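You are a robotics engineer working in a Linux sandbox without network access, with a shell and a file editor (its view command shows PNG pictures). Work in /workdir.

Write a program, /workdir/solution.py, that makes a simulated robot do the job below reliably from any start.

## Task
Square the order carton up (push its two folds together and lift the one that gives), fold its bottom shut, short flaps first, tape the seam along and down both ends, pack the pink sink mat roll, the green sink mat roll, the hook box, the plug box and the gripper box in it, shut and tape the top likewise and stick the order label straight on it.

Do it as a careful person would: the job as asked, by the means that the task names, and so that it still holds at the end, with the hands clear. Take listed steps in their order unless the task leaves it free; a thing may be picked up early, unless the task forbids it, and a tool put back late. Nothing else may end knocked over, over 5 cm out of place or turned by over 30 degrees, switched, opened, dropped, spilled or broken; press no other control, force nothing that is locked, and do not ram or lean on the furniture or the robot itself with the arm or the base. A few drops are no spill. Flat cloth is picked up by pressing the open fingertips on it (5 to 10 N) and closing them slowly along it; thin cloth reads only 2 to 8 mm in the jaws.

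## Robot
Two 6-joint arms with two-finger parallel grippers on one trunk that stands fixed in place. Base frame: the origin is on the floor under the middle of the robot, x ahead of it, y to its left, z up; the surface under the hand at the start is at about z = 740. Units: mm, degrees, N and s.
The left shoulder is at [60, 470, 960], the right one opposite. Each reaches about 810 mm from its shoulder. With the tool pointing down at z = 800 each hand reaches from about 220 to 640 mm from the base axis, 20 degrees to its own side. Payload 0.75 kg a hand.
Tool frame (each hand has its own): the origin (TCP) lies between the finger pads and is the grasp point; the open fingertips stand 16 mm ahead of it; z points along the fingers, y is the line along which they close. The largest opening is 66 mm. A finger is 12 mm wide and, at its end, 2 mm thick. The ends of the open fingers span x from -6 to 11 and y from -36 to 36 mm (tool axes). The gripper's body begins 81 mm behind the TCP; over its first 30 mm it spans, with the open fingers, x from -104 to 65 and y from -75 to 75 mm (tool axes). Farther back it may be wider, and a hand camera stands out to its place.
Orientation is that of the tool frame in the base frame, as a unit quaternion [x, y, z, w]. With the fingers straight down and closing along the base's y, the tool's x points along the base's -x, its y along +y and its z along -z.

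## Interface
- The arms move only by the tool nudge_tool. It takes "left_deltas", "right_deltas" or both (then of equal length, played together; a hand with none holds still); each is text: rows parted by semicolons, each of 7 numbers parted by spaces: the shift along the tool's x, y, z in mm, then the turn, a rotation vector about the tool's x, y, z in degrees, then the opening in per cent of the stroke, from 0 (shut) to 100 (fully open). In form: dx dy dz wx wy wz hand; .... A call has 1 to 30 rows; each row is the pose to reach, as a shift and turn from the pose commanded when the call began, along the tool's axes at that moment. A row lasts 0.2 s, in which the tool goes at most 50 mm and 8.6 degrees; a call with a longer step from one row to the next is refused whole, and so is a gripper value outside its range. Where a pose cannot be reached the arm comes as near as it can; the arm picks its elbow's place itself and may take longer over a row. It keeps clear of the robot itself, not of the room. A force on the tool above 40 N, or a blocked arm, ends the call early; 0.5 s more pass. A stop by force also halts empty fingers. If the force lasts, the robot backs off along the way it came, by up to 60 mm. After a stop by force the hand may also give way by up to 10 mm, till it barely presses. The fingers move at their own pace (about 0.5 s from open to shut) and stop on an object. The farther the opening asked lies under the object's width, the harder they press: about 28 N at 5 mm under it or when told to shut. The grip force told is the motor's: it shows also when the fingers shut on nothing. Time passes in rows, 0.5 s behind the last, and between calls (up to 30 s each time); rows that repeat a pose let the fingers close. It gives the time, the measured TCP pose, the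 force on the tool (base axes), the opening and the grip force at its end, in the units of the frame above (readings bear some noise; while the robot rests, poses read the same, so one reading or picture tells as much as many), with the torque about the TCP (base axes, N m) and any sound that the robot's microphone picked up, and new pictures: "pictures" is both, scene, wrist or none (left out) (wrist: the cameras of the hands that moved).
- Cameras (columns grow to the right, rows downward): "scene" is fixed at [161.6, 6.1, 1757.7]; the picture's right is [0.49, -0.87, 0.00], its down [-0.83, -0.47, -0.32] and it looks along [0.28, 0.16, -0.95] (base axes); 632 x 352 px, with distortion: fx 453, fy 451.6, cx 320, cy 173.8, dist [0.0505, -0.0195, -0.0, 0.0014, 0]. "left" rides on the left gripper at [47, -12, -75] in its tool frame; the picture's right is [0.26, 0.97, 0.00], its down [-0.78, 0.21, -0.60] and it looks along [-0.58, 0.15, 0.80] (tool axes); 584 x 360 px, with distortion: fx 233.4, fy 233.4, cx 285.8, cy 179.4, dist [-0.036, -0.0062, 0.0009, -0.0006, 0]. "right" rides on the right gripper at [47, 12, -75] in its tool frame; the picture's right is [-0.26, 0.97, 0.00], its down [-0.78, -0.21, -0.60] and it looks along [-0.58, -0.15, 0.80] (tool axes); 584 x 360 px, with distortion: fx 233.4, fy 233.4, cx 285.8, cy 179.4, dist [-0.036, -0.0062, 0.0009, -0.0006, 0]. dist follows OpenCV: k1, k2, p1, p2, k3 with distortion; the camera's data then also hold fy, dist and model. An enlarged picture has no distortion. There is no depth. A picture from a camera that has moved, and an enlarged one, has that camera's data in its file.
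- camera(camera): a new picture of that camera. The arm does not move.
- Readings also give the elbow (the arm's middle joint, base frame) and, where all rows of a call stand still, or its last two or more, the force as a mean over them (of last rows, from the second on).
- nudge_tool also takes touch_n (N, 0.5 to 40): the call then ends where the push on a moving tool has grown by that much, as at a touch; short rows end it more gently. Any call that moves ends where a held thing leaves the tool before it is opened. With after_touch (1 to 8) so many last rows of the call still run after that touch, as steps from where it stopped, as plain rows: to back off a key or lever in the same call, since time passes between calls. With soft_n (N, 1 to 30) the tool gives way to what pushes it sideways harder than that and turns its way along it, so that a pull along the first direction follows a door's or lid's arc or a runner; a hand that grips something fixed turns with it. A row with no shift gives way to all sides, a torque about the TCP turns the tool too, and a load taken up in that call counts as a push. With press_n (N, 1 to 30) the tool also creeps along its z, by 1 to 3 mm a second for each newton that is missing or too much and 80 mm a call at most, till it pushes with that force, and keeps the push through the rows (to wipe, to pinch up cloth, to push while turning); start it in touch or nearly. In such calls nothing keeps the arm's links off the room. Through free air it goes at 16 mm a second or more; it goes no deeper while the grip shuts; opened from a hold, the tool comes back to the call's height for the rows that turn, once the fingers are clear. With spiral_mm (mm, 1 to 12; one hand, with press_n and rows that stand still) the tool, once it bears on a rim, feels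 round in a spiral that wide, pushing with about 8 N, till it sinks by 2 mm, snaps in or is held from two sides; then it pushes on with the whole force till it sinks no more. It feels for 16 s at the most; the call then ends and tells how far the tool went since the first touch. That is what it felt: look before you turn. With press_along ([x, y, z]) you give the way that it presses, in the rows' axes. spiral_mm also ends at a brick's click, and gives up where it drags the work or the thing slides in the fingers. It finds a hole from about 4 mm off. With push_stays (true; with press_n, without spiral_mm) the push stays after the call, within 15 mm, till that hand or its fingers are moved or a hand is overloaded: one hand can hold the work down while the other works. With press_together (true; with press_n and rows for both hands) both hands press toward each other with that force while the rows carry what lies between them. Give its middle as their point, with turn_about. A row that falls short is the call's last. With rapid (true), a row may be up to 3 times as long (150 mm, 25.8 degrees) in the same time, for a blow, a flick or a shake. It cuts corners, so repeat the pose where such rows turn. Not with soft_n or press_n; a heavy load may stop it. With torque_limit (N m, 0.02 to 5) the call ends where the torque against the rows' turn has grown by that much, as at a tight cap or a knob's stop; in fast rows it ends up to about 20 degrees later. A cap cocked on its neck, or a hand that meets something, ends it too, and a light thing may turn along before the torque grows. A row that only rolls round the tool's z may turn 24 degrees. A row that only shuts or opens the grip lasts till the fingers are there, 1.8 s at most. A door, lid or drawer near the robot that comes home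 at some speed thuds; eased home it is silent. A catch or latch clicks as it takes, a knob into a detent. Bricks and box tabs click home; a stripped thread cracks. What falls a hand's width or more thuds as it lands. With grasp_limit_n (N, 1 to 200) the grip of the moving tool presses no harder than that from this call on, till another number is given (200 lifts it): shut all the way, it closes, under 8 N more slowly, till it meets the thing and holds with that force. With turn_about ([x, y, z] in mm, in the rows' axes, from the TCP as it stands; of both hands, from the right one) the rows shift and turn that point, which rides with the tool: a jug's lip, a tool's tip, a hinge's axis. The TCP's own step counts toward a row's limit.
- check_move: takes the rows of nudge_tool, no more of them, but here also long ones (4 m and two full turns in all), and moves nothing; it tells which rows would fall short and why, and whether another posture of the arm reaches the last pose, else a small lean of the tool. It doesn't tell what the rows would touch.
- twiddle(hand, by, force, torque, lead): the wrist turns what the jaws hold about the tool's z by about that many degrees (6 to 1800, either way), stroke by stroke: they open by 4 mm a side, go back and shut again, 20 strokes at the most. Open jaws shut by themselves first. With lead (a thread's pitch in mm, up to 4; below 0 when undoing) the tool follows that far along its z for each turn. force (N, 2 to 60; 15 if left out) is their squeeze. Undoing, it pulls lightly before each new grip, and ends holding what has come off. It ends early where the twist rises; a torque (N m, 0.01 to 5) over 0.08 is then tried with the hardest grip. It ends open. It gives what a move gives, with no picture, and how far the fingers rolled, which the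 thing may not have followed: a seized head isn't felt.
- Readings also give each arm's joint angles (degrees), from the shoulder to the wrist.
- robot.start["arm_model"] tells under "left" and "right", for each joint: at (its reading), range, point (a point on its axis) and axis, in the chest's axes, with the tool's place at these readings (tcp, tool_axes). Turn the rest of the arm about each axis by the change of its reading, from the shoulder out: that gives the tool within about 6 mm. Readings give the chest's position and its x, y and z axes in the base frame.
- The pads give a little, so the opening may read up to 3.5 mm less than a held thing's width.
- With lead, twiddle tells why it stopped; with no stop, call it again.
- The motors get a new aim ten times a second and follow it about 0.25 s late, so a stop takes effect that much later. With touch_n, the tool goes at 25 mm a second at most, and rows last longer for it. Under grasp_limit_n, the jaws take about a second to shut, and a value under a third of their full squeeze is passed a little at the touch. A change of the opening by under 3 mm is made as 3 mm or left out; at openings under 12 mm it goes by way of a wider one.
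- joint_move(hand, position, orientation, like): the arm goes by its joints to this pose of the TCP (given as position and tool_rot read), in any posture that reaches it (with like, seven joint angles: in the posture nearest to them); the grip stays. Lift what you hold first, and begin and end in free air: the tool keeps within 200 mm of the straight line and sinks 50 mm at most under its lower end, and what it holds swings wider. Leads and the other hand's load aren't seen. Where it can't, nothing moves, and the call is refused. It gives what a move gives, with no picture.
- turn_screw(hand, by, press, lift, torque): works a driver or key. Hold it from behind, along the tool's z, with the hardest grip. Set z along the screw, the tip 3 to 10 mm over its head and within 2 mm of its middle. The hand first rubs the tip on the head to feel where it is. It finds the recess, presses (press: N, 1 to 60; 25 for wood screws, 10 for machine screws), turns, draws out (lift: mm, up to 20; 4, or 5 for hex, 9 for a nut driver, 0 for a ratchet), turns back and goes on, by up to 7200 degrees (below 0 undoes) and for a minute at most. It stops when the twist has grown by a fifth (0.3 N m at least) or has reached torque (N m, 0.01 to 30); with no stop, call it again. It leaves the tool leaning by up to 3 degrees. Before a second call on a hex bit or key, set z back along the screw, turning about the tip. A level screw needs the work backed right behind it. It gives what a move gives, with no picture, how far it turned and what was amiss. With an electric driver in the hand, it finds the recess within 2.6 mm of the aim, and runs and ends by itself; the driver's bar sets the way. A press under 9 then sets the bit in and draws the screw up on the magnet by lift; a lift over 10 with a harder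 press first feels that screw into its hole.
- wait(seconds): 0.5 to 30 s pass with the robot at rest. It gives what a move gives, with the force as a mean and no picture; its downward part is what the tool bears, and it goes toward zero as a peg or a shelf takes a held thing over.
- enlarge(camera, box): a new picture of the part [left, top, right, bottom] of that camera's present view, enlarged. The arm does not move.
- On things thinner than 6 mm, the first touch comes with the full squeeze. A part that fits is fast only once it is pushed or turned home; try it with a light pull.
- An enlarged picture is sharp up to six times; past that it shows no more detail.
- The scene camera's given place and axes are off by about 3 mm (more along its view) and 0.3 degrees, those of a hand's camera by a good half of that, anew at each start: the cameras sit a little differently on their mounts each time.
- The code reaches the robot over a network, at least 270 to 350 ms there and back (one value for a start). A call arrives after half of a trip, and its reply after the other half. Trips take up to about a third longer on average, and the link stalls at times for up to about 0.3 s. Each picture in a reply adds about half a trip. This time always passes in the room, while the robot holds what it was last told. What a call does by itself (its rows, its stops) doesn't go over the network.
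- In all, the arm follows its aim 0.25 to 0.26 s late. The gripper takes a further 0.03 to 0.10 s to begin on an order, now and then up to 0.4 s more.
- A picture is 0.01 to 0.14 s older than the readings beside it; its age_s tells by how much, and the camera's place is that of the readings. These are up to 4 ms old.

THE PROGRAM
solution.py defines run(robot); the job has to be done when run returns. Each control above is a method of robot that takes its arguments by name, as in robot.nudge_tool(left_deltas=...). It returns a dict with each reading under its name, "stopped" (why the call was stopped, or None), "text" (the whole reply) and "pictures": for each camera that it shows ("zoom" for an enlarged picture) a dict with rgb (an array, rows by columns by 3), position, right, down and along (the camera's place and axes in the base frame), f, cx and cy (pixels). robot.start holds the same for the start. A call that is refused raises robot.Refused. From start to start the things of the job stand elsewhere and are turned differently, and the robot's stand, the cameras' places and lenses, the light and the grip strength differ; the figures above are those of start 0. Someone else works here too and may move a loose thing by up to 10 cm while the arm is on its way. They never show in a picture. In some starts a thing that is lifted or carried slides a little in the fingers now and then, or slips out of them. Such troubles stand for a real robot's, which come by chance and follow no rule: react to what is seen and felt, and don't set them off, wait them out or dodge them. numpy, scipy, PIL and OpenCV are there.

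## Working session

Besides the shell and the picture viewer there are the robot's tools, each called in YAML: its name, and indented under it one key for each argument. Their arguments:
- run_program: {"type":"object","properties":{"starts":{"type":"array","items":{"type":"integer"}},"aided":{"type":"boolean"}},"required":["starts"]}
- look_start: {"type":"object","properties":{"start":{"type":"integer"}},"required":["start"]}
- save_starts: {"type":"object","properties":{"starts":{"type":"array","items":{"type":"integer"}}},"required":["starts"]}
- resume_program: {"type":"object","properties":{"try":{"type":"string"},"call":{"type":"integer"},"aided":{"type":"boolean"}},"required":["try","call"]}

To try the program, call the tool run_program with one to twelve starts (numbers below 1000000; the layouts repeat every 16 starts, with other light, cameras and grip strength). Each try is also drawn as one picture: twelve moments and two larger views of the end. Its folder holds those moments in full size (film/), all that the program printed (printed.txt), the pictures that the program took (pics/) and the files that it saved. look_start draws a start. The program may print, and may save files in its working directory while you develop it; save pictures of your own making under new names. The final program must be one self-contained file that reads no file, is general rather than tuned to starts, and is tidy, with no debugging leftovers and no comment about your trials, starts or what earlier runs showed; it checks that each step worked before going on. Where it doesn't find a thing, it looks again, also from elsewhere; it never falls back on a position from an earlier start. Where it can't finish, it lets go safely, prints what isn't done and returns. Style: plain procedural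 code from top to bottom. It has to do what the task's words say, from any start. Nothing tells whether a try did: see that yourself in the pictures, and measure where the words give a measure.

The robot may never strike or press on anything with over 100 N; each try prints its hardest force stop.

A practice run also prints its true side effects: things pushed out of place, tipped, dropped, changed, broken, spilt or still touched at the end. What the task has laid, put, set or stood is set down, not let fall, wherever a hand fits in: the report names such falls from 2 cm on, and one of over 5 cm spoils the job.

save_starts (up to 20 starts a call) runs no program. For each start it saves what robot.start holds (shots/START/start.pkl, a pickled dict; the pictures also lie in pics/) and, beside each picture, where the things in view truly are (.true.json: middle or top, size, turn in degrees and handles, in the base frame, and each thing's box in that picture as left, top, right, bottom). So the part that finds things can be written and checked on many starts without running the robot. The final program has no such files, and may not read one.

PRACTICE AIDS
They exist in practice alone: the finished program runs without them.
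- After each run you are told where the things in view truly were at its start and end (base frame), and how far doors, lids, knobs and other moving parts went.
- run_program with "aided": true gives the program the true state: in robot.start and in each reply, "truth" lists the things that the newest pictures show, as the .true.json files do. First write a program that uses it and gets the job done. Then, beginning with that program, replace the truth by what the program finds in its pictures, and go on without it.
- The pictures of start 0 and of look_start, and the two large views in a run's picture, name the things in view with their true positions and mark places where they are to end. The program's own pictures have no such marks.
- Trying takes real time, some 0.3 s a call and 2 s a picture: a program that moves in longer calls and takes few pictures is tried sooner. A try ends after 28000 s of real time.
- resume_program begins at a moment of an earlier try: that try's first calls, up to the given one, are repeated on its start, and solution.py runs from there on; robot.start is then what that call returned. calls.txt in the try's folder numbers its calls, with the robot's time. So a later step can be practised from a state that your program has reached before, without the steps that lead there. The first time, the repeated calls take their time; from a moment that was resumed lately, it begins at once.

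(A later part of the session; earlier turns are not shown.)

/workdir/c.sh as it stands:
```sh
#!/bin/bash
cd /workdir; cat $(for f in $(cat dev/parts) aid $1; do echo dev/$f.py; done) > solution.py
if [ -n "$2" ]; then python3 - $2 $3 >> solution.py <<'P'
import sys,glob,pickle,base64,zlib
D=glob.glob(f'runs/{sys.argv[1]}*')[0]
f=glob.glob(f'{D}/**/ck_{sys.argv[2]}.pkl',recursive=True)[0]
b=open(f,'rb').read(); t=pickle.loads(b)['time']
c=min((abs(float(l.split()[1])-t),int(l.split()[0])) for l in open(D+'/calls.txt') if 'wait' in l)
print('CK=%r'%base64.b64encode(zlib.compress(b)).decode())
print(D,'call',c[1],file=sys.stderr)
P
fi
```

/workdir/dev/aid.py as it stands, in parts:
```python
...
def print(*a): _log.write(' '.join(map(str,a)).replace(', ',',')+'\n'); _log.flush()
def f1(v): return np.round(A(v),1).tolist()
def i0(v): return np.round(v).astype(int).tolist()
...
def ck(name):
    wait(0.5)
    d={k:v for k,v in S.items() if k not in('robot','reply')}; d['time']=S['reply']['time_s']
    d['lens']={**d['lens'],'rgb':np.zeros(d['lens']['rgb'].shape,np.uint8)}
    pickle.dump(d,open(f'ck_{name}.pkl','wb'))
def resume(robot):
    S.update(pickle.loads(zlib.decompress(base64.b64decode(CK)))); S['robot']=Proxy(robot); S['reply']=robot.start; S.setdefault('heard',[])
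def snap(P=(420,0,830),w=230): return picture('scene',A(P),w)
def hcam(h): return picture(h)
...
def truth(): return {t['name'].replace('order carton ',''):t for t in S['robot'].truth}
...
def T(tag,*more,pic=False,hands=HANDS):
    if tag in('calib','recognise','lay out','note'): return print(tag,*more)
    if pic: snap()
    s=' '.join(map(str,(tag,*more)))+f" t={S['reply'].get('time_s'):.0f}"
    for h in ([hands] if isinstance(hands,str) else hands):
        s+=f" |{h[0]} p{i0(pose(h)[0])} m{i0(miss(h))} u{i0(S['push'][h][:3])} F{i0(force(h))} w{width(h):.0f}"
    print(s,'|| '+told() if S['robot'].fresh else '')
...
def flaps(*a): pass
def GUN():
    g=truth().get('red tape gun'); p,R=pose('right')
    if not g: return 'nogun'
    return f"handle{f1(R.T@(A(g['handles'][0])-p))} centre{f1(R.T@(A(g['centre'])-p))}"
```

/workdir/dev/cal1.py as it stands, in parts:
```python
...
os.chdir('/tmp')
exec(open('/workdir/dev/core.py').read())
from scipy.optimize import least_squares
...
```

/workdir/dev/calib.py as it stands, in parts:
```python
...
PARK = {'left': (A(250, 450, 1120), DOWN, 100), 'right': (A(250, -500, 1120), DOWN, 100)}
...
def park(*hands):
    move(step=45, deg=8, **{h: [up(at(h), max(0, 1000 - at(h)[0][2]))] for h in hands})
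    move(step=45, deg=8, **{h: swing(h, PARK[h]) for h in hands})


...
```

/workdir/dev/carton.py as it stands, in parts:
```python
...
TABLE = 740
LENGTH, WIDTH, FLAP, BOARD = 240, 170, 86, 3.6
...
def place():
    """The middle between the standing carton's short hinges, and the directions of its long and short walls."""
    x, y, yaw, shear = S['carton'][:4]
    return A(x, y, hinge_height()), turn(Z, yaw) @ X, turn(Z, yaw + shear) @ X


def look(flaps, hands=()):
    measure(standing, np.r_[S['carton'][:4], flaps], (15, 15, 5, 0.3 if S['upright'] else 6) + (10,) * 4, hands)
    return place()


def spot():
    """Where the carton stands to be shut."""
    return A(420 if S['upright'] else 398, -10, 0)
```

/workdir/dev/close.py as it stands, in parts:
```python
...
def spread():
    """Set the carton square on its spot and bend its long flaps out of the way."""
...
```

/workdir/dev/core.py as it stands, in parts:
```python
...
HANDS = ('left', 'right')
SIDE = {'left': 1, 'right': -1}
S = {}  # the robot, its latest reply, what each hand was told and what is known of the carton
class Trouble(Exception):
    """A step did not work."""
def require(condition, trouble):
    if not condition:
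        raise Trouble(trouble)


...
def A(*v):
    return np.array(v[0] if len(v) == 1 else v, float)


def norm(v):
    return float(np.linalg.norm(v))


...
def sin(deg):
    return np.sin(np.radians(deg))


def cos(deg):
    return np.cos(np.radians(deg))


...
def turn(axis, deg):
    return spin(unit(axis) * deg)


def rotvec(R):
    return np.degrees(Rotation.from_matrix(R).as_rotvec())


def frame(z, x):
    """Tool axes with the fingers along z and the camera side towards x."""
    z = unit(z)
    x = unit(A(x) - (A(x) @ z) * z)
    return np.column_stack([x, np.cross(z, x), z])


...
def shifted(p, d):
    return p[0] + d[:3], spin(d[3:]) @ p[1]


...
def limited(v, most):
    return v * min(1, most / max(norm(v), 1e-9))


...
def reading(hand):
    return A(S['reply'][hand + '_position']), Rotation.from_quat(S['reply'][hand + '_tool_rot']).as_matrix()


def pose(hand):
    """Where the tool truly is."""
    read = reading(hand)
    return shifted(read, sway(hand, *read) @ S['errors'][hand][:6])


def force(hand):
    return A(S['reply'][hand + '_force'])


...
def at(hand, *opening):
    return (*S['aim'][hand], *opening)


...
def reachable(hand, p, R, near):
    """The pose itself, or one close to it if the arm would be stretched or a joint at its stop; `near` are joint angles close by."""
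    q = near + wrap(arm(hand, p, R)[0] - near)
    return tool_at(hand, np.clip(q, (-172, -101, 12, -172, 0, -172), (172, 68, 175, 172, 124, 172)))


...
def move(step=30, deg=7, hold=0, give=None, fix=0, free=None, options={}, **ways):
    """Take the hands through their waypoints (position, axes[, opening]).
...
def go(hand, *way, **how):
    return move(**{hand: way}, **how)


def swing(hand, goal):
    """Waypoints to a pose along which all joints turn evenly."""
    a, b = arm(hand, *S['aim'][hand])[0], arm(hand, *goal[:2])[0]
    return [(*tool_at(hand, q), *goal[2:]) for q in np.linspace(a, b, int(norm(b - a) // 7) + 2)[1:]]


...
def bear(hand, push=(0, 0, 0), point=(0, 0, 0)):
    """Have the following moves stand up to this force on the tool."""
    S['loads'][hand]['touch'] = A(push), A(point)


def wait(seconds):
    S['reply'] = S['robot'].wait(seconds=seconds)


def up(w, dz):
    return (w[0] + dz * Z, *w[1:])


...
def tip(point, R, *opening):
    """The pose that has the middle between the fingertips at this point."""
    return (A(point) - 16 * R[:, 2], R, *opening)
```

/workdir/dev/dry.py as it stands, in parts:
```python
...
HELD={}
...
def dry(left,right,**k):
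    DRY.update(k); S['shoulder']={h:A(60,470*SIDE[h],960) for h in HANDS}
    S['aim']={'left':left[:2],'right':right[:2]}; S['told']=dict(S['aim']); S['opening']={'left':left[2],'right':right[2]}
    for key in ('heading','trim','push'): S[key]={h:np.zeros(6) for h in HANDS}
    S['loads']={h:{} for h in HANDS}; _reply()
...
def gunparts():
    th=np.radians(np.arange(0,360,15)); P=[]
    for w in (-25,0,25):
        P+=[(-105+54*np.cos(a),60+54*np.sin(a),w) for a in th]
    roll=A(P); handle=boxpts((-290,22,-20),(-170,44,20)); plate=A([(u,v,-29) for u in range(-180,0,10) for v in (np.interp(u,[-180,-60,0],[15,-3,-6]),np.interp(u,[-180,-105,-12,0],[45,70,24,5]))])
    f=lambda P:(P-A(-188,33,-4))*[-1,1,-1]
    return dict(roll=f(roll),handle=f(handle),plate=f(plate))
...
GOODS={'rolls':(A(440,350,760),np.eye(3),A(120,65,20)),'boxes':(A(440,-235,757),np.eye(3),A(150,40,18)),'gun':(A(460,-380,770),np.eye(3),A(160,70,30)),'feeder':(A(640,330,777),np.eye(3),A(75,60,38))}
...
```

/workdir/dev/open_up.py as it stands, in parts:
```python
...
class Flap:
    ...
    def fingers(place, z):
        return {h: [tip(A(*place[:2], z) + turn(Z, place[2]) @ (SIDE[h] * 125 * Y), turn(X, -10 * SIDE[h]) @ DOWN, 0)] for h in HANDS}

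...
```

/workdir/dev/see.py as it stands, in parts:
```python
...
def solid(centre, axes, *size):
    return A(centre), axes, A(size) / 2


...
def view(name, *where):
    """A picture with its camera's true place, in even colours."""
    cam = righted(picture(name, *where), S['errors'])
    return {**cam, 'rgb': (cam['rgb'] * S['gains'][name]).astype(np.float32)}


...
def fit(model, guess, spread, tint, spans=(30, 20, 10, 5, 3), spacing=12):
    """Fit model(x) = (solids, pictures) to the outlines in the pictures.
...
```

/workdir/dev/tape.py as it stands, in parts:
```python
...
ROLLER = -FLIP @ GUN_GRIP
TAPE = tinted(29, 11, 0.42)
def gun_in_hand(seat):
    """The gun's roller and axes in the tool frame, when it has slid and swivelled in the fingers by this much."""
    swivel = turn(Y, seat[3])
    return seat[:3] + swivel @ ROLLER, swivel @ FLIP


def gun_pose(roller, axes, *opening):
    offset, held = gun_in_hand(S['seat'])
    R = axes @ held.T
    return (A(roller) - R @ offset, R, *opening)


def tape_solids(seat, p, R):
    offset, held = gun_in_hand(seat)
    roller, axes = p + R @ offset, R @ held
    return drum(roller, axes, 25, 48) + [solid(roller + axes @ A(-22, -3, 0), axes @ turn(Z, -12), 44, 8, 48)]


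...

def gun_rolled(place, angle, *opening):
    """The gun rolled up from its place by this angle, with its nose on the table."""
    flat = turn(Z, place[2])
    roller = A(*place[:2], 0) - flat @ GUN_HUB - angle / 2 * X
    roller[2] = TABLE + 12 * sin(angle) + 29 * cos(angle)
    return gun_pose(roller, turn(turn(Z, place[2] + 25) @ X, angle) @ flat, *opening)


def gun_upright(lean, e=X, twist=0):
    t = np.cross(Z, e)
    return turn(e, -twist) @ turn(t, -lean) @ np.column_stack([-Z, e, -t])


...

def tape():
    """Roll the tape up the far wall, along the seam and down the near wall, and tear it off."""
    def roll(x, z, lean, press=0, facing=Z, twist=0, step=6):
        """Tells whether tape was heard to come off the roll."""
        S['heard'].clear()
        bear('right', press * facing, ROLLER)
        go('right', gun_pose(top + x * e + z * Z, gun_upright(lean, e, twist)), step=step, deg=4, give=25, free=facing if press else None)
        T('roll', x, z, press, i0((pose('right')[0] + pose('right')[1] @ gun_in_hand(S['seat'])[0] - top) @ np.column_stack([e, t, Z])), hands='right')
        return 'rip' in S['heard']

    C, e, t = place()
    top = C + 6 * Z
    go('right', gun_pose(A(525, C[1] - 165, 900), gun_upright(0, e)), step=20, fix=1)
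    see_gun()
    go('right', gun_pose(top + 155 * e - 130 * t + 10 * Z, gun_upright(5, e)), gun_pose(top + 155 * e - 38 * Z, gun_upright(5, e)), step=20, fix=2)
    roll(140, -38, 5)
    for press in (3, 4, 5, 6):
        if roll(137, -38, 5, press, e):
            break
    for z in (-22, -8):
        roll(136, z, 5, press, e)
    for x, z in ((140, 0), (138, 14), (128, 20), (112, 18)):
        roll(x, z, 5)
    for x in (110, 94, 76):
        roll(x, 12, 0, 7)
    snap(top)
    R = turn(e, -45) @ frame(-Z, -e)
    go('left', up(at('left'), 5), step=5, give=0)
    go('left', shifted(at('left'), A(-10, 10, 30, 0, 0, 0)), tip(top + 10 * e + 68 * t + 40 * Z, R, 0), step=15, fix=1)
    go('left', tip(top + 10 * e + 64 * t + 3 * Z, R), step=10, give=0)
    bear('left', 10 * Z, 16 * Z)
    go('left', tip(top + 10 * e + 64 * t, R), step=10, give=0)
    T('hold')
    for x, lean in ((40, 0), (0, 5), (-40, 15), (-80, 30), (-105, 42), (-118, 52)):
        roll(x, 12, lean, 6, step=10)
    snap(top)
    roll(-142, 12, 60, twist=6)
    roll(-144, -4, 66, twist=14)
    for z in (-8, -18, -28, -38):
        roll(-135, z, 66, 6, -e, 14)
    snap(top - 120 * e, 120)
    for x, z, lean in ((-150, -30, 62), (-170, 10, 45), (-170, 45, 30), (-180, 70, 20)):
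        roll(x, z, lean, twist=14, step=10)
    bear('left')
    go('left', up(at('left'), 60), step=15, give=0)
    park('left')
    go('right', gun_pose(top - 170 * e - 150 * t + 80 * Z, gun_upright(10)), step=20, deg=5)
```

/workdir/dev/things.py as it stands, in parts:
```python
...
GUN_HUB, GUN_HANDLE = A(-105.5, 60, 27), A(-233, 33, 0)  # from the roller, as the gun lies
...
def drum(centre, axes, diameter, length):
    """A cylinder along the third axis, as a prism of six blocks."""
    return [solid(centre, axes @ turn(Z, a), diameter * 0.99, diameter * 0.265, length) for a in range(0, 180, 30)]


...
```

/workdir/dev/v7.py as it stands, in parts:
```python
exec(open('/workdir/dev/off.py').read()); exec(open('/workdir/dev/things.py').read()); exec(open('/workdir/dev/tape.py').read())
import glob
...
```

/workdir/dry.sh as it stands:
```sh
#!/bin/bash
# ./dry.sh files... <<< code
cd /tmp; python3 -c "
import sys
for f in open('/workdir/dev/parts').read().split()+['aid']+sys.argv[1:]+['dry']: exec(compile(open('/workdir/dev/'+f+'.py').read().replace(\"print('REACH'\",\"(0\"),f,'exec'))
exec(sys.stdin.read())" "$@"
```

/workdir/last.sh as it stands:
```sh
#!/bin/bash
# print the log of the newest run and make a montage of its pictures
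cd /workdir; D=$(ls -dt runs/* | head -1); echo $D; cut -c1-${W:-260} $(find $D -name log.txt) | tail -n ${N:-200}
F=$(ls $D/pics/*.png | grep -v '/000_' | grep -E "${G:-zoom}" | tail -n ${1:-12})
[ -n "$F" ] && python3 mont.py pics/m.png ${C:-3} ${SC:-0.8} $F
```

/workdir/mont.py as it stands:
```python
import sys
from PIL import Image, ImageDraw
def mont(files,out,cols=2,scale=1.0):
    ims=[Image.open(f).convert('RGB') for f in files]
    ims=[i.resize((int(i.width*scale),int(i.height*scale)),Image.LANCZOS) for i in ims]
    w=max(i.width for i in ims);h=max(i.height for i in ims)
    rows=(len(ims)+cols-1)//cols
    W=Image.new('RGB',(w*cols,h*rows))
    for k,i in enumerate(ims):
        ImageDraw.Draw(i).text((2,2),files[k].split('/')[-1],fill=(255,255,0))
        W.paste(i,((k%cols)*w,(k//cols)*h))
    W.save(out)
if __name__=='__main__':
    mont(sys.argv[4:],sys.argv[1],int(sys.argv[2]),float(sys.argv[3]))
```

View /workdir/start0/pics/000_scene.png

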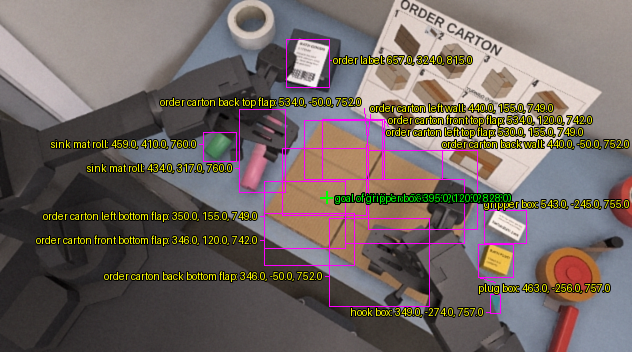

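```bash
cd /workdir
python3 - <<'P'
import re
s=open('/workdir/dev/tape.py').read()
a=s.index('def tape_solids'); b=s.index('def gun_rolled')
s=s[:a]+'''def roller():
    p, R = pose('right')
    return p + R @ gun_in_hand(S['seat'])[0]


def tape_solids(seat, p, R):
    """The tape on the roller, on its way there and on its roll."""
    offset, held = gun_in_hand(seat)
    centre, axes = p + R @ offset, R @ held
    return (drum(centre, axes, 25, 48) + drum(centre + axes @ (GUN_HUB * A(1, 1, 0)), axes, 108, 48)
            + [solid(centre + axes @ A(-44, 0, 0), axes @ turn(Z, -12), 88, 8, 48)])


def see_gun():
    """Measure how the gun sits in the fingers."""
    p, R = pose('right')
    cams = [view('scene', roller() + 50 * Z, 110), view('left')]
    seat, found = fit(lambda x: (tape_solids(x, p, R), cams), S['seat'], (4, 2, 2, 5), TAPE, spans=(40, 25, 15, 8, 4), spacing=5)
    T('note', 'seat', f1(seat), i0(found), GUN(cams))
    require(found[:, 0].sum() > max(20, 0.3 * found[:, 1].sum()), 'the tape gun does not sit in the fingers')
    S['seat'] = seat


'''+s[b:]
a=s.index('def tape():')
s=s[:a]+'''def tape():
    """Roll the tape up the far wall, along the seam and down the near wall, and tear it off."""
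    def roll(x, z, lean, press=0, facing=Z, twist=0, step=6):
        """Take the roller to a place at the seam, pressing it against the side that faces so."""
        goal = top + x * e + z * Z
        bear('right', press * facing, ROLLER)
        axes = gun_upright(lean, turn(Z, twist / 14 * max(0, 4 - S['carton'][2])) @ e, twist)
        go('right', gun_pose(goal + off, axes), step=step, deg=4, give=0)
        error = goal - roller()
        depth = error @ facing
        off[:] = limited(off + error, 20)
        if press:
            off[:] += (np.clip(-depth, -12, 8) - off @ facing) * facing
        T('roll', x, z, press, i0(-error @ np.column_stack([e, t, Z])), i0(off), TWIST(), hands='right')

    def rips():
        """How often tape was heard to come off the roll since last asked."""
        count = S['heard'].count('rip')
        S['heard'].clear()
        return count

    C, e, t = place()
    top, off = C + 6 * Z, np.zeros(3)
    go('right', *[gun_pose(top + 152 * e - y * t + 30 * Z, gun_upright(16, e)) for y in (160, 0)], step=20, fix=1)
    see_gun()
    rips()
    for press in (4, 5, 6):
        go('right', gun_pose(top + 156 * e, gun_upright(12, e)), gun_pose(top + 150 * e - 36 * Z, gun_upright(5, e)), step=12, fix=2)
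        off[:] = 0
        roll(140, -36, 5)
        roll(134, -36, 5, press / 2, e)
        for z in (-36, -36, -26, -16, -6):
            roll(134, z, 5, press, e)
        off[:] = 0
        if rips():
            break
        roll(150, -6, 8)
    else:
        raise Trouble('the tape did not stick on the far wall')
    for x, z in ((138, 2), (137, 16), (128, 22), (112, 20)):
        roll(x, z, 5)
    for x in (110, 94, 76):
        roll(x, 14, 0, 7)
    snap(top)
    R = turn(e, -45) @ frame(-Z, -e)
    go('left', up(at('left'), 5), step=5, give=0)
    go('left', shifted(at('left'), A(-10, 10, 30, 0, 0, 0)), tip(top + 10 * e + 68 * t + 40 * Z, R, 0), step=15, fix=1)
    go('left', tip(top + 10 * e + 64 * t + 3 * Z, R), step=10, give=0)
    bear('left', 10 * Z, 16 * Z)
    go('left', tip(top + 10 * e + 64 * t, R), step=10, give=0)
    T('hold')
    for x, lean in ((40, 0), (0, 5), (-40, 15), (-80, 30), (-105, 42), (-116, 48)):
        roll(x, 14, lean, 6, step=10)
    require(rips() >= 6, 'the tape did not stick on the seam')
    snap(top)
    off[2] = 0
    roll(-130, 14, 56, twist=4)
    roll(-144, 8, 62, twist=10)
    for press in (5, 7, 9):
        roll(-144, -4, 66, twist=14)
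        for z in (-8, -16, -24, -32, -40):
            roll(-135, z, 66, press, -e, 14)
        off[:] = 0
        roll(-150, -34, 64, twist=14)
        if rips():
            break
    else:
        raise Trouble('the tape did not stick on the near wall')
    snap(top - 120 * e, 120)
    for x, z, lean in ((-170, 10, 45), (-170, 45, 30), (-180, 70, 20)):
        roll(x, z, lean, twist=14, step=10)
    bear('left')
    go('left', up(at('left'), 60), step=15, give=0)
    park('left')
    go('right', gun_pose(top - 170 * e - 150 * t + 80 * Z, gun_upright(10)), step=20, deg=5)
'''
open('/workdir/dev/tape.py','w').write(s)
s=open('/workdir/dev/aid.py').read()
s=s.replace("def GUN():\n","""def TWIST(): return 'tz%.2f/%.2f q4=%d'%(rotvec(reading('right')[1].T@S['told']['right'][1])[2]/5,A(S['reply']['right_wrist_torque'])@reading('right')[1][:,2],S['reply']['right_joint angles'][4])
def GUN(cams=None):
    if cams: pickle.dump((cams,pose('right'),truth()),open('gun.pkl','wb'))
""")
open('/workdir/dev/aid.py','w').write(s)
s=open('/workdir/dev/core.py').read()
s=s.replace("(-172, -101, 12, -172, 0, -172), (172, 68, 175, 172, 124, 172)","(-170, -100, 12, -166, 0, -170), (170, 67, 174, 166, 123, 170)")
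open('/workdir/dev/core.py','w').write(s)
P
cat >> dev/dry.py <<'E'
def TWIST(): return ''
E
./dry.sh <<'E'
S['upright']=False; S['seat']=np.zeros(4); S['carton']=A(398,-14,-4,90); 
class H(list):
    def count(s,k): return 9
S['heard']=H()
def see_gun(): pass
C,e,t=place()
dry(tip(C + 15 * e + 6 * Z, frame(sin(30) * e - cos(30) * Z, -e), 100),gun_pose((540,-300,900),gun_upright(0),0),ang=[90]*4,C=C,more=GOODS); HELD['right']=gunparts()
tape()
E
```

```text
tape:115 r:554[95,91,72]
tape:119 r:564[95,59,74]
roll:99 r:560[97,59,73] r.plate-farW=11
roll:99 r:550[97,59,71] r.plate-farW=5 r.plate-farF=7 r.plate-leftF=8
roll:99 r:550[97,59,71] r.plate-farW=5 r.plate-farF=7 r.plate-leftF=8
roll:99 r:550[97,59,71] r.plate-farW=5 r.plate-farF=7 r.plate-leftF=8
roll:99 r:553[97,59,73] r.plate-farW=5 r.plate-farF=7 r.plate-leftF=8
roll:99 r:555[96,59,75] r.plate-farW=5 r.plate-farF=7 r.plate-leftF=8
roll:99 r:558[95,59,76] r.plate-farW=7 r.plate-farF=8 r.plate-leftF=8
roll:99 r:563[94,59,79]
roll:99 r:567[93,59,82]
roll:99 r:564[92,58,81]
roll:99 r:557[94,58,80]
roll:99 r:557[94,58,83]
roll:99 r:553[95,58,82]
roll:99 r:539[97,57,79]
tape:137 l:560[27,70,65]
tape:138 l:559[47,72,65]
tape:139 l:475[51,53,8]
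tape:141 l:468[51,50,4]
roll:99 r:523[101,56,76]
roll:99 r:495[106,54,70]
roll:99 r:456[114,51,58]
roll:99 r:408[129,45,40]
roll:99 r:358[146,39,14]
roll:99 r:329[156,37,28]
roll:99 r:320[159,36,39]
roll:99 r:320[158,32,42]
roll:99 r:319[154,28,42]
roll:99 r:317[149,28,41]
roll:99 r:315[149,30,42]
roll:99 r:313[151,31,44]
roll:99 r:310[152,32,46]
roll:99 r:308[153,34,47]
roll:99 r:310[155,33,46]
roll:99 r:363[153,29,42]
roll:99 r:411[116,23,60]
roll:99 r:441[82,27,84]
tape:164 l:487[50,57,13]
park:15 l:487[46,57,13]
park:16 l:482[42,104,12]
tape:166 r:425[97,53,79]
```

```bash
cd /workdir; ./c.sh e35 060 i
```

```text
runs/060_start1 call 204
```

resume_program:
  try: "060_start1"
  call: 204
  aided: true

```text
start 1: the program ran to its end; ended at 545 s after 69 calls; force stops 0; side effects: none; picture: runs/063_start1/film.png
truly, at the start (base frame, mm): sink mat roll middle [464.0, 300.0, 760.0], turned -169.0 degrees; order carton inside top [351.0, 92.0, 828.0], turned -93.0 degrees; sink mat roll middle [426.0, 419.0, 760.0], turned 2.0 degrees; hook box middle [350.0, -241.0, 757.0], turned -23.0 degrees; plug box middle [447.0, -239.0, 757.0], turned -1.0 degrees; gripper box middle [533.0, -231.0, 755.0], turned 5.0 degrees; order label middle [645.0, 316.0, 815.0], turned -77.0 degrees; order carton back bottom flap middle [294.0, -75.0, 752.0], turned to 0.0 degrees (shut 90.0, open 0.0); order carton back wall middle [388.0, -80.0, 752.0], turned to 178.0 degrees (shut 90.0, open 0.0); order carton back top flap middle [482.0, -84.0, 752.0], turned to 0.0 degrees (shut 90.0, open 0.0); order carton left bottom flap middle [308.0, 129.0, 749.0], turned to 0.0 degrees (shut 90.0, open 0.0); order carton front bottom flap middle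 [302.0, 94.0, 742.0], turned to 0.0 degrees (shut 90.0, open 0.0); order carton left wall middle [397.0, 125.0, 749.0], turned to 2.0 degrees (shut 90.0, open 0.0); order carton front top flap middle [490.0, 86.0, 742.0], turned to 0.0 degrees (shut 90.0, open 0.0); order carton left top flap middle [487.0, 121.0, 749.0], turned to 0.0 degrees (shut 90.0, open 0.0); red tape gun middle [454.0, -369.0, 769.0], turned -5.0 degrees
truly, at the end (base frame, mm): order carton middle [403.0, 71.0, 876.0], turned 176.0 degrees; sink mat roll middle [464.0, 300.0, 760.0], turned -169.0 degrees; order carton inside top [397.0, -16.0, 921.0], turned 176.0 degrees; sink mat roll middle [426.0, 419.0, 760.0], turned 2.0 degrees; hook box middle [350.0, -241.0, 757.0], turned -23.0 degrees; plug box middle [446.0, -254.0, 757.0], turned -9.0 degrees; gripper box middle [533.0, -231.0, 755.0], turned 5.0 degrees; order label middle [645.0, 316.0, 815.0], turned -77.0 degrees; door lever middle [139.0, 672.0, 1021.0], turned to -0.0 degrees (shut 0.0, open 40.0); stock tape roll middle [430.0, 530.0, 764.0], turned -90.0 degrees; red tape gun middle [458.0, -366.0, 769.0], turned -7.0 degrees
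truly, parts that move: order carton back bottom flap turns from 90 (shut) to 0 (open) degrees: 0 at the start, 0 to 90.3 on the way, 90.2 at the end; order carton back wall turns from 90 (shut) to 0 (open) degrees: 178 at the start, 90 to 178 on the way, 90 at the end; order carton back top flap turns from 90 (shut) to 0 (open) degrees: 0 at the start, 0 to 0.3 on the way, 0.3 at the end; order carton left bottom flap turns from 90 (shut) to 0 (open) degrees: 0 at the start, 0 to 90 on the way, 90 at the end; order carton front bottom flap turns from 90 (shut) to 0 (open) degrees: 0 at the start, 0 to 90.3 on the way, 90.2 at the end; order carton left wall turns from 90 (shut) to 0 (open) degrees: 2 at the start, 2 to 90 on the way, 90 at the end; order carton front top flap turns from 90 (shut) to 0 (open) degrees: 0 at the start, 0 to 2.3 on the way, 2.3 at the end; order carton left top flap turns from 90 (shut) to 0 (open) degrees: 0 at the start, 0 to 0 on the way, 0 at the end
```

```bash
cd /workdir; W=200 ./last.sh 6 | sed 's/|| BB=90 FB=90 LB=90 RB=90 sh=90//'
```

```text
runs/063_start1
note seat [-2.6,-2.0,1.4,2.8] [[49,99],[74,101]] handle[43.2,-1.6,-7.5] centre[-49.1,14.6,-0.4]
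roll 140 -36 0 [1,-1,-2] [-1,1,2] tz-0.47/0.10 q4=90 t=439 |r p[559,-27,1084] m[2,-1,-2] u[0,0,0] F[12,6,-4] w22  in[398,-14,921],176
roll 134 -36 2.0 [-1,1,1] [-1,0,1] tz-0.16/-0.39 q4=91 t=440 |r p[553,-25,1086] m[2,1,-1] u[0,0,0] F[14,5,-5] w22  in[398,-14,921],176
roll 134 -36 4 [-12,4,1] [-12,-3,0] tz0.09/-0.75 q4=91 t=441 |r p[545,-21,1086] m[-5,5,-1] u[0,0,0] F[12,4,-6] w22  in[398,-14,921],176
   >> heard: rip
roll 134 -36 4 [-23,0,1] [-12,-3,-1] tz-0.09/-0.67 q4=93 t=442 |r p[537,-26,1086] m[-3,4,0] u[0,0,0] F[13,5,-5] w23  in[398,-14,921],176
roll 134 -26 4 [-25,-2,-2] [-12,-1,1] tz-0.19/-0.46 q4=91 t=444 |r p[535,-26,1093] m[-4,4,-3] u[0,0,0] F[4,1,-8] w23  in[398,-14,921],176
roll 134 -16 4 [-25,1,2] [-12,-2,0] tz-0.24/-0.56 q4=90 t=445 |r p[536,-23,1107] m[-3,4,-1] u[0,0,0] F[3,0,-8] w23  in[398,-14,921],176
   >> heard: rip
roll 134 -6 4 [-25,0,-1] [-12,-3,1] tz-0.17/-0.74 q4=89 t=446 |r p[535,-23,1114] m[-4,5,-2] u[0,0,0] F[6,2,-9] w23  in[398,-14,921],176
roll 138 2 0 [-1,-2,9] [1,2,-9] tz-0.24/0.07 q4=87 t=448 |r p[553,-29,1133] m[-2,-3,9] u[0,0,0] F[-11,-5,-6] w22  in[398,-14,921],176
roll 137 16 0 [2,-1,-1] [-1,3,-8] tz-0.20/0.10 q4=86 t=449 |r p[554,-29,1137] m[-1,-4,8] u[0,0,0] F[-10,-7,-5] w22  in[398,-14,921],176
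roll 128 22 0 [0,1,-9] [0,2,0] tz-0.43/0.17 q4=86 t=450 |r p[545,-25,1135] m[1,-2,0] u[0,0,0] F[11,6,-3] w22  in[398,-14,921],176
roll 112 20 0 [2,2,0] [-2,0,1] tz-0.39/0.16 q4=87 t=452 |r p[531,-22,1142] m[2,0,-1] u[0,0,0] F[10,6,-2] w22  in[398,-14,921],176
   >> heard: rip
roll 110 14 7 [1,-2,2] [-3,2,2] tz-0.11/0.10 q4=87 t=453 |r p[542,-27,1136] m[0,-2,2] u[0,0,0] F[-8,-2,0] w22  in[398,-14,921],176
   >> heard: rip
roll 94 14 7 [3,-1,2] [-6,3,2] tz-0.22/0.16 q4=89 t=455 |r p[528,-25,1136] m[3,-3,1] u[0,0,0] F[9,4,3] w22  in[398,-13,921],176
   >> heard: rip
roll 76 14 7 [-1,-1,2] [-6,4,2] tz-0.22/0.18 q4=90 t=457 |r p[507,-23,1136] m[3,-4,0] u[0,0,0] F[8,4,3] w22  in[398,-13,921],176
hold t=466 |l p[420,58,941] m[5,0,1] u[0,0,0] F[2,1,9] w0 |r p[506,-23,1136] m[2,-3,0] u[0,0,0] F[5,2,1] w22  in[397,-16,921],176
   >> heard: rip
roll 40 14 6 [-2,1,2] [-4,3,2] tz-0.20/0.20 q4=94 t=467 |r p[470,-19,1136] m[1,-2,0] u[0,0,0] F[6,5,1] w22  in[397,-17,921],176
   >> heard: rip
roll 0 14 6 [0,0,1] [-4,3,1] tz-0.13/0.11 q4=99 t=469 |r p[416,-15,1138] m[3,-2,0] u[0,0,0] F[6,4,1] w22  in[397,-17,921],176
   >> heard: rip
roll -40 14 6 [-1,-2,1] [-3,4,1] tz-0.04/-0.05 q4=108 t=472 |r p[343,-11,1137] m[3,-4,0] u[0,0,0] F[5,4,3] w22  in[397,-17,921],176
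   >> heard: rip
roll -80 14 6 [-3,0,0] [0,4,0] tz0.13/-0.28 q4=126 t=475 |r p[255,-3,1126] m[2,-4,0] u[0,0,0] F[4,4,3] w22  in[397,-17,921],176
   >> heard: rip,rip
roll -105 14 6 [-1,0,-3] [1,4,-3] tz0.31/-0.51 q4=148 t=477 |r p[196,2,1107] m[2,-3,0] u[0,0,0] F[4,4,2] w22  in[397,-17,921],176
roll -116 14 6 [0,1,-8] [2,2,-8] tz0.40/-0.64 q4=159 t=478 |r p[169,5,1092] m[2,-2,-2] u[0,0,0] F[2,1,5] w22  in[397,-17,921],176
roll -130 14 0 [3,4,3] [-2,-2,-3] tz-0.12/0.42 q4=164 t=482 |r p[134,12,1081] m[1,0,2] u[0,0,0] F[1,1,-2] w22  in[397,-17,921],176
roll -144 8 0 [-1,2,0] [-1,-4,-3] tz-0.09/0.35 q4=163 t=484 |r p[101,13,1054] m[-1,1,2] u[0,0,0] F[0,1,-1] w22  in[397,-17,921],176
roll -144 -4 0 [0,0,-1] [0,-4,-2] tz-0.03/0.35 q4=157 t=486 |r p[93,9,1029] m[0,2,2] u[0,0,0] F[0,0,-2] w22  in[397,-17,921],176
   >> heard: rip
roll -135 -8 5 [13,-4,6] [12,-2,-8] tz-0.07/0.74 q4=155 t=487 |r p[112,7,1027] m[9,0,2] u[0,0,0] F[-5,2,-1] w24  in[399,-17,921],176
   >> heard: rip
roll -135 -16 5 [24,1,-1] [12,-3,-7] tz-0.01/0.83 q4=151 t=489 |r p[123,10,1012] m[8,0,1] u[0,0,0] F[-6,-1,-2] w25  in[399,-17,921],176
roll -135 -24 5 [25,-2,-1] [12,-1,-6] tz-0.23/1.01 q4=153 t=490 |r p[125,8,1005] m[10,0,2] u[0,0,0] F[-4,0,0] w25  in[399,-17,921],176
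roll -135 -32 5 [25,0,-1] [12,-2,-5] tz-0.25/0.92 q4=153 t=491 |r p[126,10,998] m[11,0,1] u[0,0,0] F[-4,1,0] w25  in[399,-17,921],176
roll -135 -40 5 [25,1,1] [12,-3,-6] tz-0.22/0.90 q4=154 t=493 |r p[126,11,992] m[11,1,2] u[0,0,0] F[-3,1,0] w25  in[399,-17,921],176
roll -150 -34 0 [2,4,2] [-3,-4,-2] tz-0.08/0.33 q4=161 t=495 |r p[94,16,1006] m[2,2,0] u[0,0,0] F[1,0,-8] w25  in[399,-17,921],176
roll -170 10 0 [-1,-3,-3] [-1,-2,1] tz-0.01/0.22 q4=119 t=498 |r p[114,25,1090] m[0,0,-2] u[0,0,0] F[1,0,-7] w25  in[399,-17,921],176
   >> heard: snap
roll -170 45 0 [1,-5,2] [-2,3,-1] tz0.06/0.17 q4=71 t=500 |r p[161,34,1151] m[0,-3,0] u[0,0,0] F[-2,-6,-6] w24  in[399,-17,921],176
roll -180 70 0 [0,0,0] [-2,3,0] tz0.03/0.18 q4=60 t=502 |r p[183,42,1184] m[1,-5,1] u[0,0,0] F[-3,-6,-6] w23  in[399,-17,921],176
gun down t=534 |l p[243,453,1112] m[-7,3,-8] u[0,0,0] F[0,-1,1] w66 |r p[402,-376,767] m[0,3,1] u[0,0,0] F[-1,0,1] w22 || BB=90 sh=90 in[397,-16,921],176
```

View /workdir/pics/m.png

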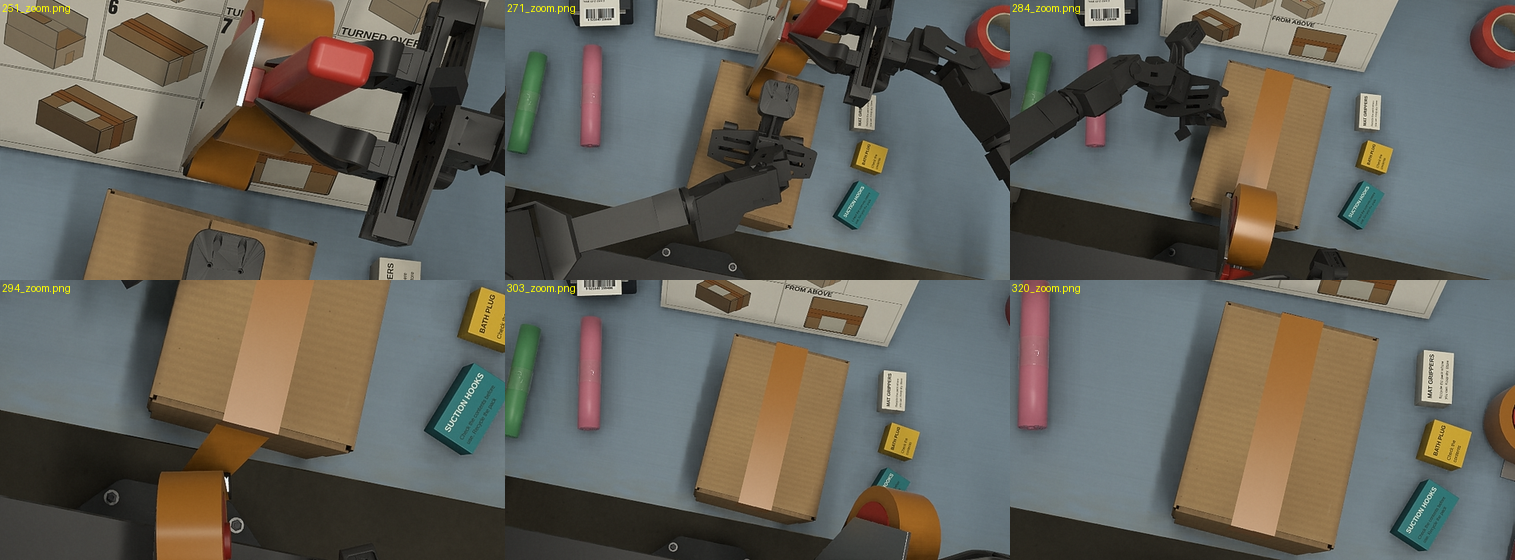

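```bash
cd /workdir
sed -i 's/np.clip(-depth, -12, 8)/np.clip(-depth, -8, 8)/' dev/tape.py
cat > dev/pack.py <<'E'


# ---------------------------------------------------------------- turning over and packing

def turn_over():
    """Clamp the carton between the fingertips of both hands and roll it onto its taped bottom."""
    def clamp(centre, yaw, angle, off=0):
        M = turn(Z, yaw) @ turn(Y, angle)
        tilt = np.interp(abs(angle), (0, 60, 120, 180), (28, 0, 0, -28))
        return {h: tip(centre + SIDE[h] * (WIDTH / 2 + BOARD + 3 + off) * M[:, 1],
                       M @ turn(X, SIDE[h] * tilt) @ frame(-SIDE[h] * Y, Z), 100) for h in HANDS}

    def carry(*clamps, **how):
        move(**{h: [c[h] for c in clamps] for h in HANDS}, **how)

    def squeezed(newtons):
        for h in HANDS:
            bear(h, SIDE[h] * newtons * Y, 16 * Z)

    def held():
        return norm(pose('left')[0] - pose('right')[0]) > WIDTH + 14

    C, _, _ = look([90] * 4)
    yaw, start = S['carton'][2], C - 77 * Z
    high = A(*C[:2], TABLE + 196)
    S['upright'] = True
    end = spot() + (TABLE + 82) * Z
    move(step=45, **{h: swing(h, w) for h, w in clamp(start + 130 * Z, yaw, 0, 40).items()})
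    carry(clamp(start + 20 * Z, yaw, 0, 15), clamp(start, yaw, 0, 8), step=20, fix=2)
    for newtons in (4, 11):
        squeezed(newtons)
        carry(clamp(start, yaw, 0), step=4, hold=1, give=0)
        T('clamp', round(norm(pose('left')[0] - pose('right')[0])), pic=newtons == 11)
    carry(clamp(high, yaw, 0), step=12, give=0)
    T('lifted', round(norm(pose('left')[0] - pose('right')[0])), pic=True)
    for first in (0, 90):
        carry(*[clamp(high, yaw * (1 - a / 180), ROLL * a) for a in range(first + 10, first + 91, 10)], deg=5, give=0)
        T('rolled', round(norm(pose('left')[0] - pose('right')[0])), pic=True)
    require(held(), 'the carton slipped from between the hands')
    carry(clamp(end + 25 * Z, 0, ROLL * 180), step=12, give=6, free=Y)
    T('above', pic=True)
    carry(clamp(end - 5 * Z, 0, ROLL * 180), step=4, hold=1, give=0)
    T('down', pic=True)
    squeezed(0)
    carry(clamp(end, 0, ROLL * 180, 12), step=4, give=0)
    carry(clamp(end + 40 * Z, 0, ROLL * 180, 35), clamp(end + 150 * Z, 0, ROLL * 180, 50), step=20)
    park(*HANDS)
    S['carton'] = A(*spot()[:2], 0, 90)
    look([0] * 4)
E
echo "core see carton calib things open_up close tape pack" > dev/parts
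for r in 1 -1; do ./dry.sh <<E
ROLL=$r
S['upright']=False; S['carton']=A(398,-14,-4,90); 
dry(PARK['left'],PARK['right'],ang=None,more=GOODS); DRY['lim']=20
turn_over()
E
echo; done
```

```text
turn_over:28 l:413[74,101,68] r:406[79,101,65]
carry:14 l:409[89,58,65] r:359[100,52,61]
carry:14 l:411[89,53,47] r:363[100,49,39]
carry:14 l:411[89,53,47] r:363[100,49,39]
carry:14 l:418[88,54,64] r:371[99,49,59]
carry:14 l:427[111,76,123] r:381[114,76,119]
carry:14 l:401[115,76,170]!! r:388[114,77,170]!!
carry:14 l:411[91,51,133] r:402[90,52,134]
carry:14 l:413[95,51,138] r:404[94,52,139]
carry:14 l:411[94,52,138] r:402[93,53,139]
carry:14 l:405[92,58,136] r:398[90,60,138]
park:15 l:412[73,59,108] r:405[72,61,110]
park:16 l:411[70,104,103] r:408[69,104,105]

turn_over:28 l:413[74,101,68] r:406[79,101,65]
carry:14 l:409[89,58,65] r:359[100,52,61]
carry:14 l:411[89,53,47] r:363[100,49,39]
carry:14 l:411[89,53,47] r:363[100,49,39]
carry:14 l:418[88,54,64] r:371[99,49,59]
carry:14 l:411[112,76,57] r:365[118,76,61]
carry:14 l:412[111,76,118] r:395[113,77,120]
carry:14 l:411[91,51,133] r:402[90,52,134]
carry:14 l:413[95,51,138] r:404[94,52,139]
carry:14 l:411[94,52,138] r:402[93,53,139]
carry:14 l:405[92,58,136] r:398[90,60,138]
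park:15 l:412[73,59,108] r:405[72,61,110]
park:16 l:411[70,104,103] r:408[69,104,105]
```

```bash
cd /workdir; sed -i 's/ROLL \* a/-a/; s/ROLL \* 180/-180/g' dev/pack.py; cat > dev/e37.py <<'E'
def run(robot):
    resume(robot)
    turn_over(); ck('l'); spread(); ck('m')
E
./c.sh e37 063 k
```

```text
runs/063_start1 call 273
```

resume_program:
  try: "063_start1"
  call: 273
  aided: true

```text
start 1: the program crashed; ended at 577 s after 14 calls; force stops 0; side effects: none; picture: runs/064_start1/film.png
truly, at the start (base frame, mm): sink mat roll middle [464.0, 300.0, 760.0], turned -169.0 degrees; order carton inside top [351.0, 92.0, 828.0], turned -93.0 degrees; sink mat roll middle [426.0, 419.0, 760.0], turned 2.0 degrees; hook box middle [350.0, -241.0, 757.0], turned -23.0 degrees; plug box middle [447.0, -239.0, 757.0], turned -1.0 degrees; gripper box middle [533.0, -231.0, 755.0], turned 5.0 degrees; order label middle [645.0, 316.0, 815.0], turned -77.0 degrees; order carton back bottom flap middle [294.0, -75.0, 752.0], turned to 0.0 degrees (shut 90.0, open 0.0); order carton back wall middle [388.0, -80.0, 752.0], turned to 178.0 degrees (shut 90.0, open 0.0); order carton back top flap middle [482.0, -84.0, 752.0], turned to 0.0 degrees (shut 90.0, open 0.0); order carton left bottom flap middle [308.0, 129.0, 749.0], turned to 0.0 degrees (shut 90.0, open 0.0); order carton front bottom flap middle [302.0, 94.0, 742.0], turned to 0.0 degrees (shut 90.0, open 0.0); order carton left wall middle [397.0, 125.0, 749.0], turned to 2.0 degrees (shut 90.0, open 0.0); order carton front top flap middle [490.0, 86.0, 742.0], turned to 0.0 degrees (shut 90.0, open 0.0); order carton left top flap middle [487.0, 121.0, 749.0], turned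 to 0.0 degrees (shut 90.0, open 0.0); red tape gun middle [454.0, -369.0, 769.0], turned -5.0 degrees
truly, at the end (base frame, mm): order carton middle [501.0, 69.0, 876.0], turned 180.0 degrees; sink mat roll middle [464.0, 300.0, 760.0], turned -169.0 degrees; order carton inside top [501.0, -18.0, 921.0], turned 180.0 degrees; sink mat roll middle [426.0, 419.0, 760.0], turned 2.0 degrees; hook box middle [350.0, -241.0, 757.0], turned -23.0 degrees; plug box middle [446.0, -254.0, 757.0], turned -9.0 degrees; gripper box middle [533.0, -231.0, 755.0], turned 5.0 degrees; order label middle [645.0, 316.0, 815.0], turned -77.0 degrees; order carton right bottom flap middle [422.0, -18.0, 923.0], turned to 89.9 degrees (shut 90.0, open 0.0); order carton right wall middle [379.0, -18.0, 876.0], turned to 90.1 degrees (shut 90.0, open 0.0); order carton back bottom flap middle [501.0, -62.0, 927.0], turned to 90.2 degrees (shut 90.0, open 0.0); order carton front bottom flap middle [501.0, 25.0, 927.0], turned to 90.2 degrees (shut 90.0, open 0.0); order carton back wall middle [501.0, -105.0, 876.0], turned to 89.9 degrees (shut 90.0, open 0.0); order carton right top flap middle [379.0, -18.0, 787.0], turned to -0.0 degrees (shut 90.0, open 0.0); order carton front top flap middle [501.0, 67.0, 783.0], turned to 1.9 degrees (shut 90.0, open 0.0); order carton left bottom flap middle [579.0, -19.0, 923.0], turned to 89.9 degrees (shut 90.0, open 0.0)
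truly, parts that move: order carton back bottom flap turns from 90 (shut) to 0 (open) degrees: 0 at the start, 0 to 90.3 on the way, 90.2 at the end; order carton back wall turns from 90 (shut) to 0 (open) degrees: 178 at the start, 89.9 to 178 on the way, 89.9 at the end; order carton back top flap turns from 90 (shut) to 0 (open) degrees: 0 at the start, -1.1 to 0.3 on the way, -0.7 at the end; order carton left bottom flap turns from 90 (shut) to 0 (open) degrees: 0 at the start, 0 to 90 on the way, 89.9 at the end; order carton front bottom flap turns from 90 (shut) to 0 (open) degrees: 0 at the start, 0 to 90.3 on the way, 90.2 at the end; order carton left wall turns from 90 (shut) to 0 (open) degrees: 2 at the start, 2 to 90 on the way, 90 at the end; order carton front top flap turns from 90 (shut) to 0 (open) degrees: 0 at the start, 0 to 2.1 on the way, 1.9 at the end; order carton left top flap turns from 90 (shut) to 0 (open) degrees: 0 at the start, 0 to 0 on the way, 0 at the end
Traceback (most recent call last):
  File "solution.py", line 1327, in run
    turn_over(); ck('l'); spread(); ck('m')
    ~~~~~~~~~^^
  File "solution.py", line 1254, in turn_over
    require(held(), 'the carton slipped from between the hands')
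    ~~~~~~~^^^^^^^^^^^^^^^^^^^^^^^^^^^^^^^^^^^^^^^^^^^^^^^^^^^^^
  File "solution.py", line 19, in require
    raise Trouble(trouble)
<run_path>.Trouble: the carton slipped from between the hands
```

```bash
cd /workdir; W=220 ./last.sh 12
```

```text
runs/064_start1
  look standing [399,-17,-4,90,90,90,90,90] -> [399.5,-16.8,-3.8,90.7] [90,90,90,90] [[154,175]] ||  in[397,-16,921],176
clamp 213 t=558 |l p[409,89,857] m[3,1,3] u[0,0,0] F[-4,9,2] w66 |r p[392,-123,857] m[0,0,3] u[0,0,0] F[-4,-10,1] w66 || BB=90 FB=90 LB=90 RB=90 sh=90 in[397,-16,921],176
clamp 213 t=559 |l p[409,90,855] m[3,1,2] u[0,0,0] F[-3,20,2] w66 |r p[393,-122,856] m[1,0,2] u[0,0,0] F[-6,-21,2] w66 || BB=90 FB=90 LB=90 RB=90 sh=90 in[397,-16,921],176
lifted 212 t=562 |l p[408,91,945] m[2,2,1] u[0,0,0] F[1,16,-4] w66 |r p[389,-121,944] m[-4,1,0] u[0,0,0] F[-3,-17,-5] w66 || BB=90 FB=90 LB=90 RB=90 sh=90 in[396,-15,938],176
rolled 178 t=569 |l p[386,74,966] m[-17,-17,30] u[0,0,0] F[-3,9,15] w63 |r p[374,-103,969] m[-22,21,33] u[0,0,0] F[-13,-13,24] w62 || BB=90 FB=90 LB=90 RB=90 sh=90 in[457,-22,921],177
rolled 162 t=576 |l p[373,65,949] m[-26,-24,6] u[0,0,0] F[6,-2,-2] w66 |r p[374,-97,951] m[-25,25,7] u[0,0,0] F[5,2,-1] w66 || BB=90 FB=90 RB=90 sh=90 in[501,-18,921],180
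```

View /workdir/pics/m.png

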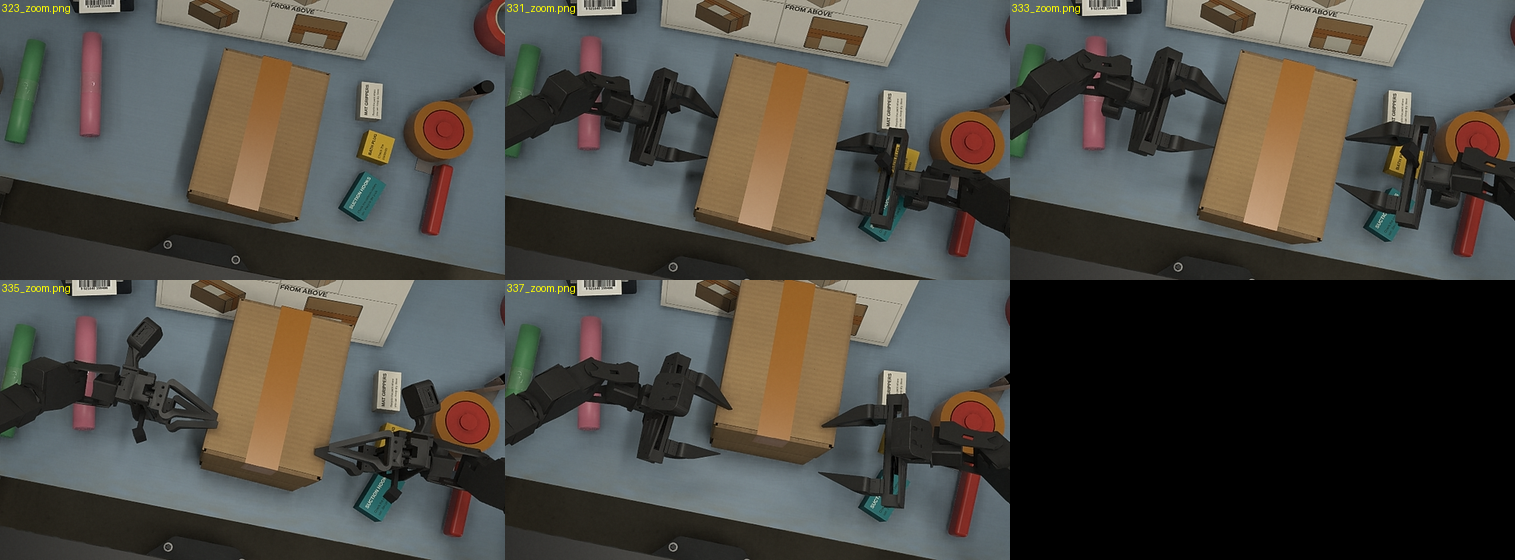

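```bash
cd /workdir; cat > dev/e38.py <<'E'
def run(robot):
    resume(robot)
    def clamp(centre, yaw, tilt, off=0, g=100):
        M = turn(Z, yaw)
        return {h: [tip(centre + SIDE[h] * (WIDTH / 2 + BOARD + 3 + off) * M[:, 1], M @ turn(X, SIDE[h] * tilt) @ frame(-SIDE[h] * Y, Z), g)] for h in HANDS}
    def sq(n):
        for h in HANDS: bear(h, SIDE[h] * n * Y, 16 * Z)
    def z():
        hcam('left'); t=truth(); 
        if 'inside' not in t: snap(); t=truth()
        return f"{t['inside']['top'][2]-921:.0f}/{(pose('left')[0][2]+pose('right')[0][2])/2-z0:.0f}"
    C,_,_=look([90]*4); yaw=S['carton'][2]; P=C-50*Z
    move(step=45, **{h: swing(h, w[0]) for h, w in clamp(P + 130 * Z, yaw, 28, 40).items()})
    for tilt,n,g in ((28,11,100),(8,11,100),(8,20,100),(8,11,0)):
        move(**clamp(P,yaw,tilt,8,g),fix=1)
        sq(n); move(**clamp(P,yaw,tilt,0,g),step=4,hold=1,give=0)
        z0=(pose('left')[0][2]+pose('right')[0][2])/2
        s=f'tilt{tilt} n{n} g{g}: F{i0(force("left"))}{i0(force("right"))}'
        move(**clamp(P+25*Z,yaw,tilt,0,g),step=12,give=0); s+=' '+z()
        wait(1); s+=' '+z(); wait(2); s+=' '+z()
        print(s,i0(force('left')),i0(force('right')),round(norm(pose('left')[0]-pose('right')[0]),1))
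        move(**clamp(P,yaw,tilt,0,g),step=6,give=0)
        sq(0); move(**clamp(P,yaw,tilt,10,g),step=5,give=0)
E
./c.sh e38 063 k
```

```text
runs/063_start1 call 273
```

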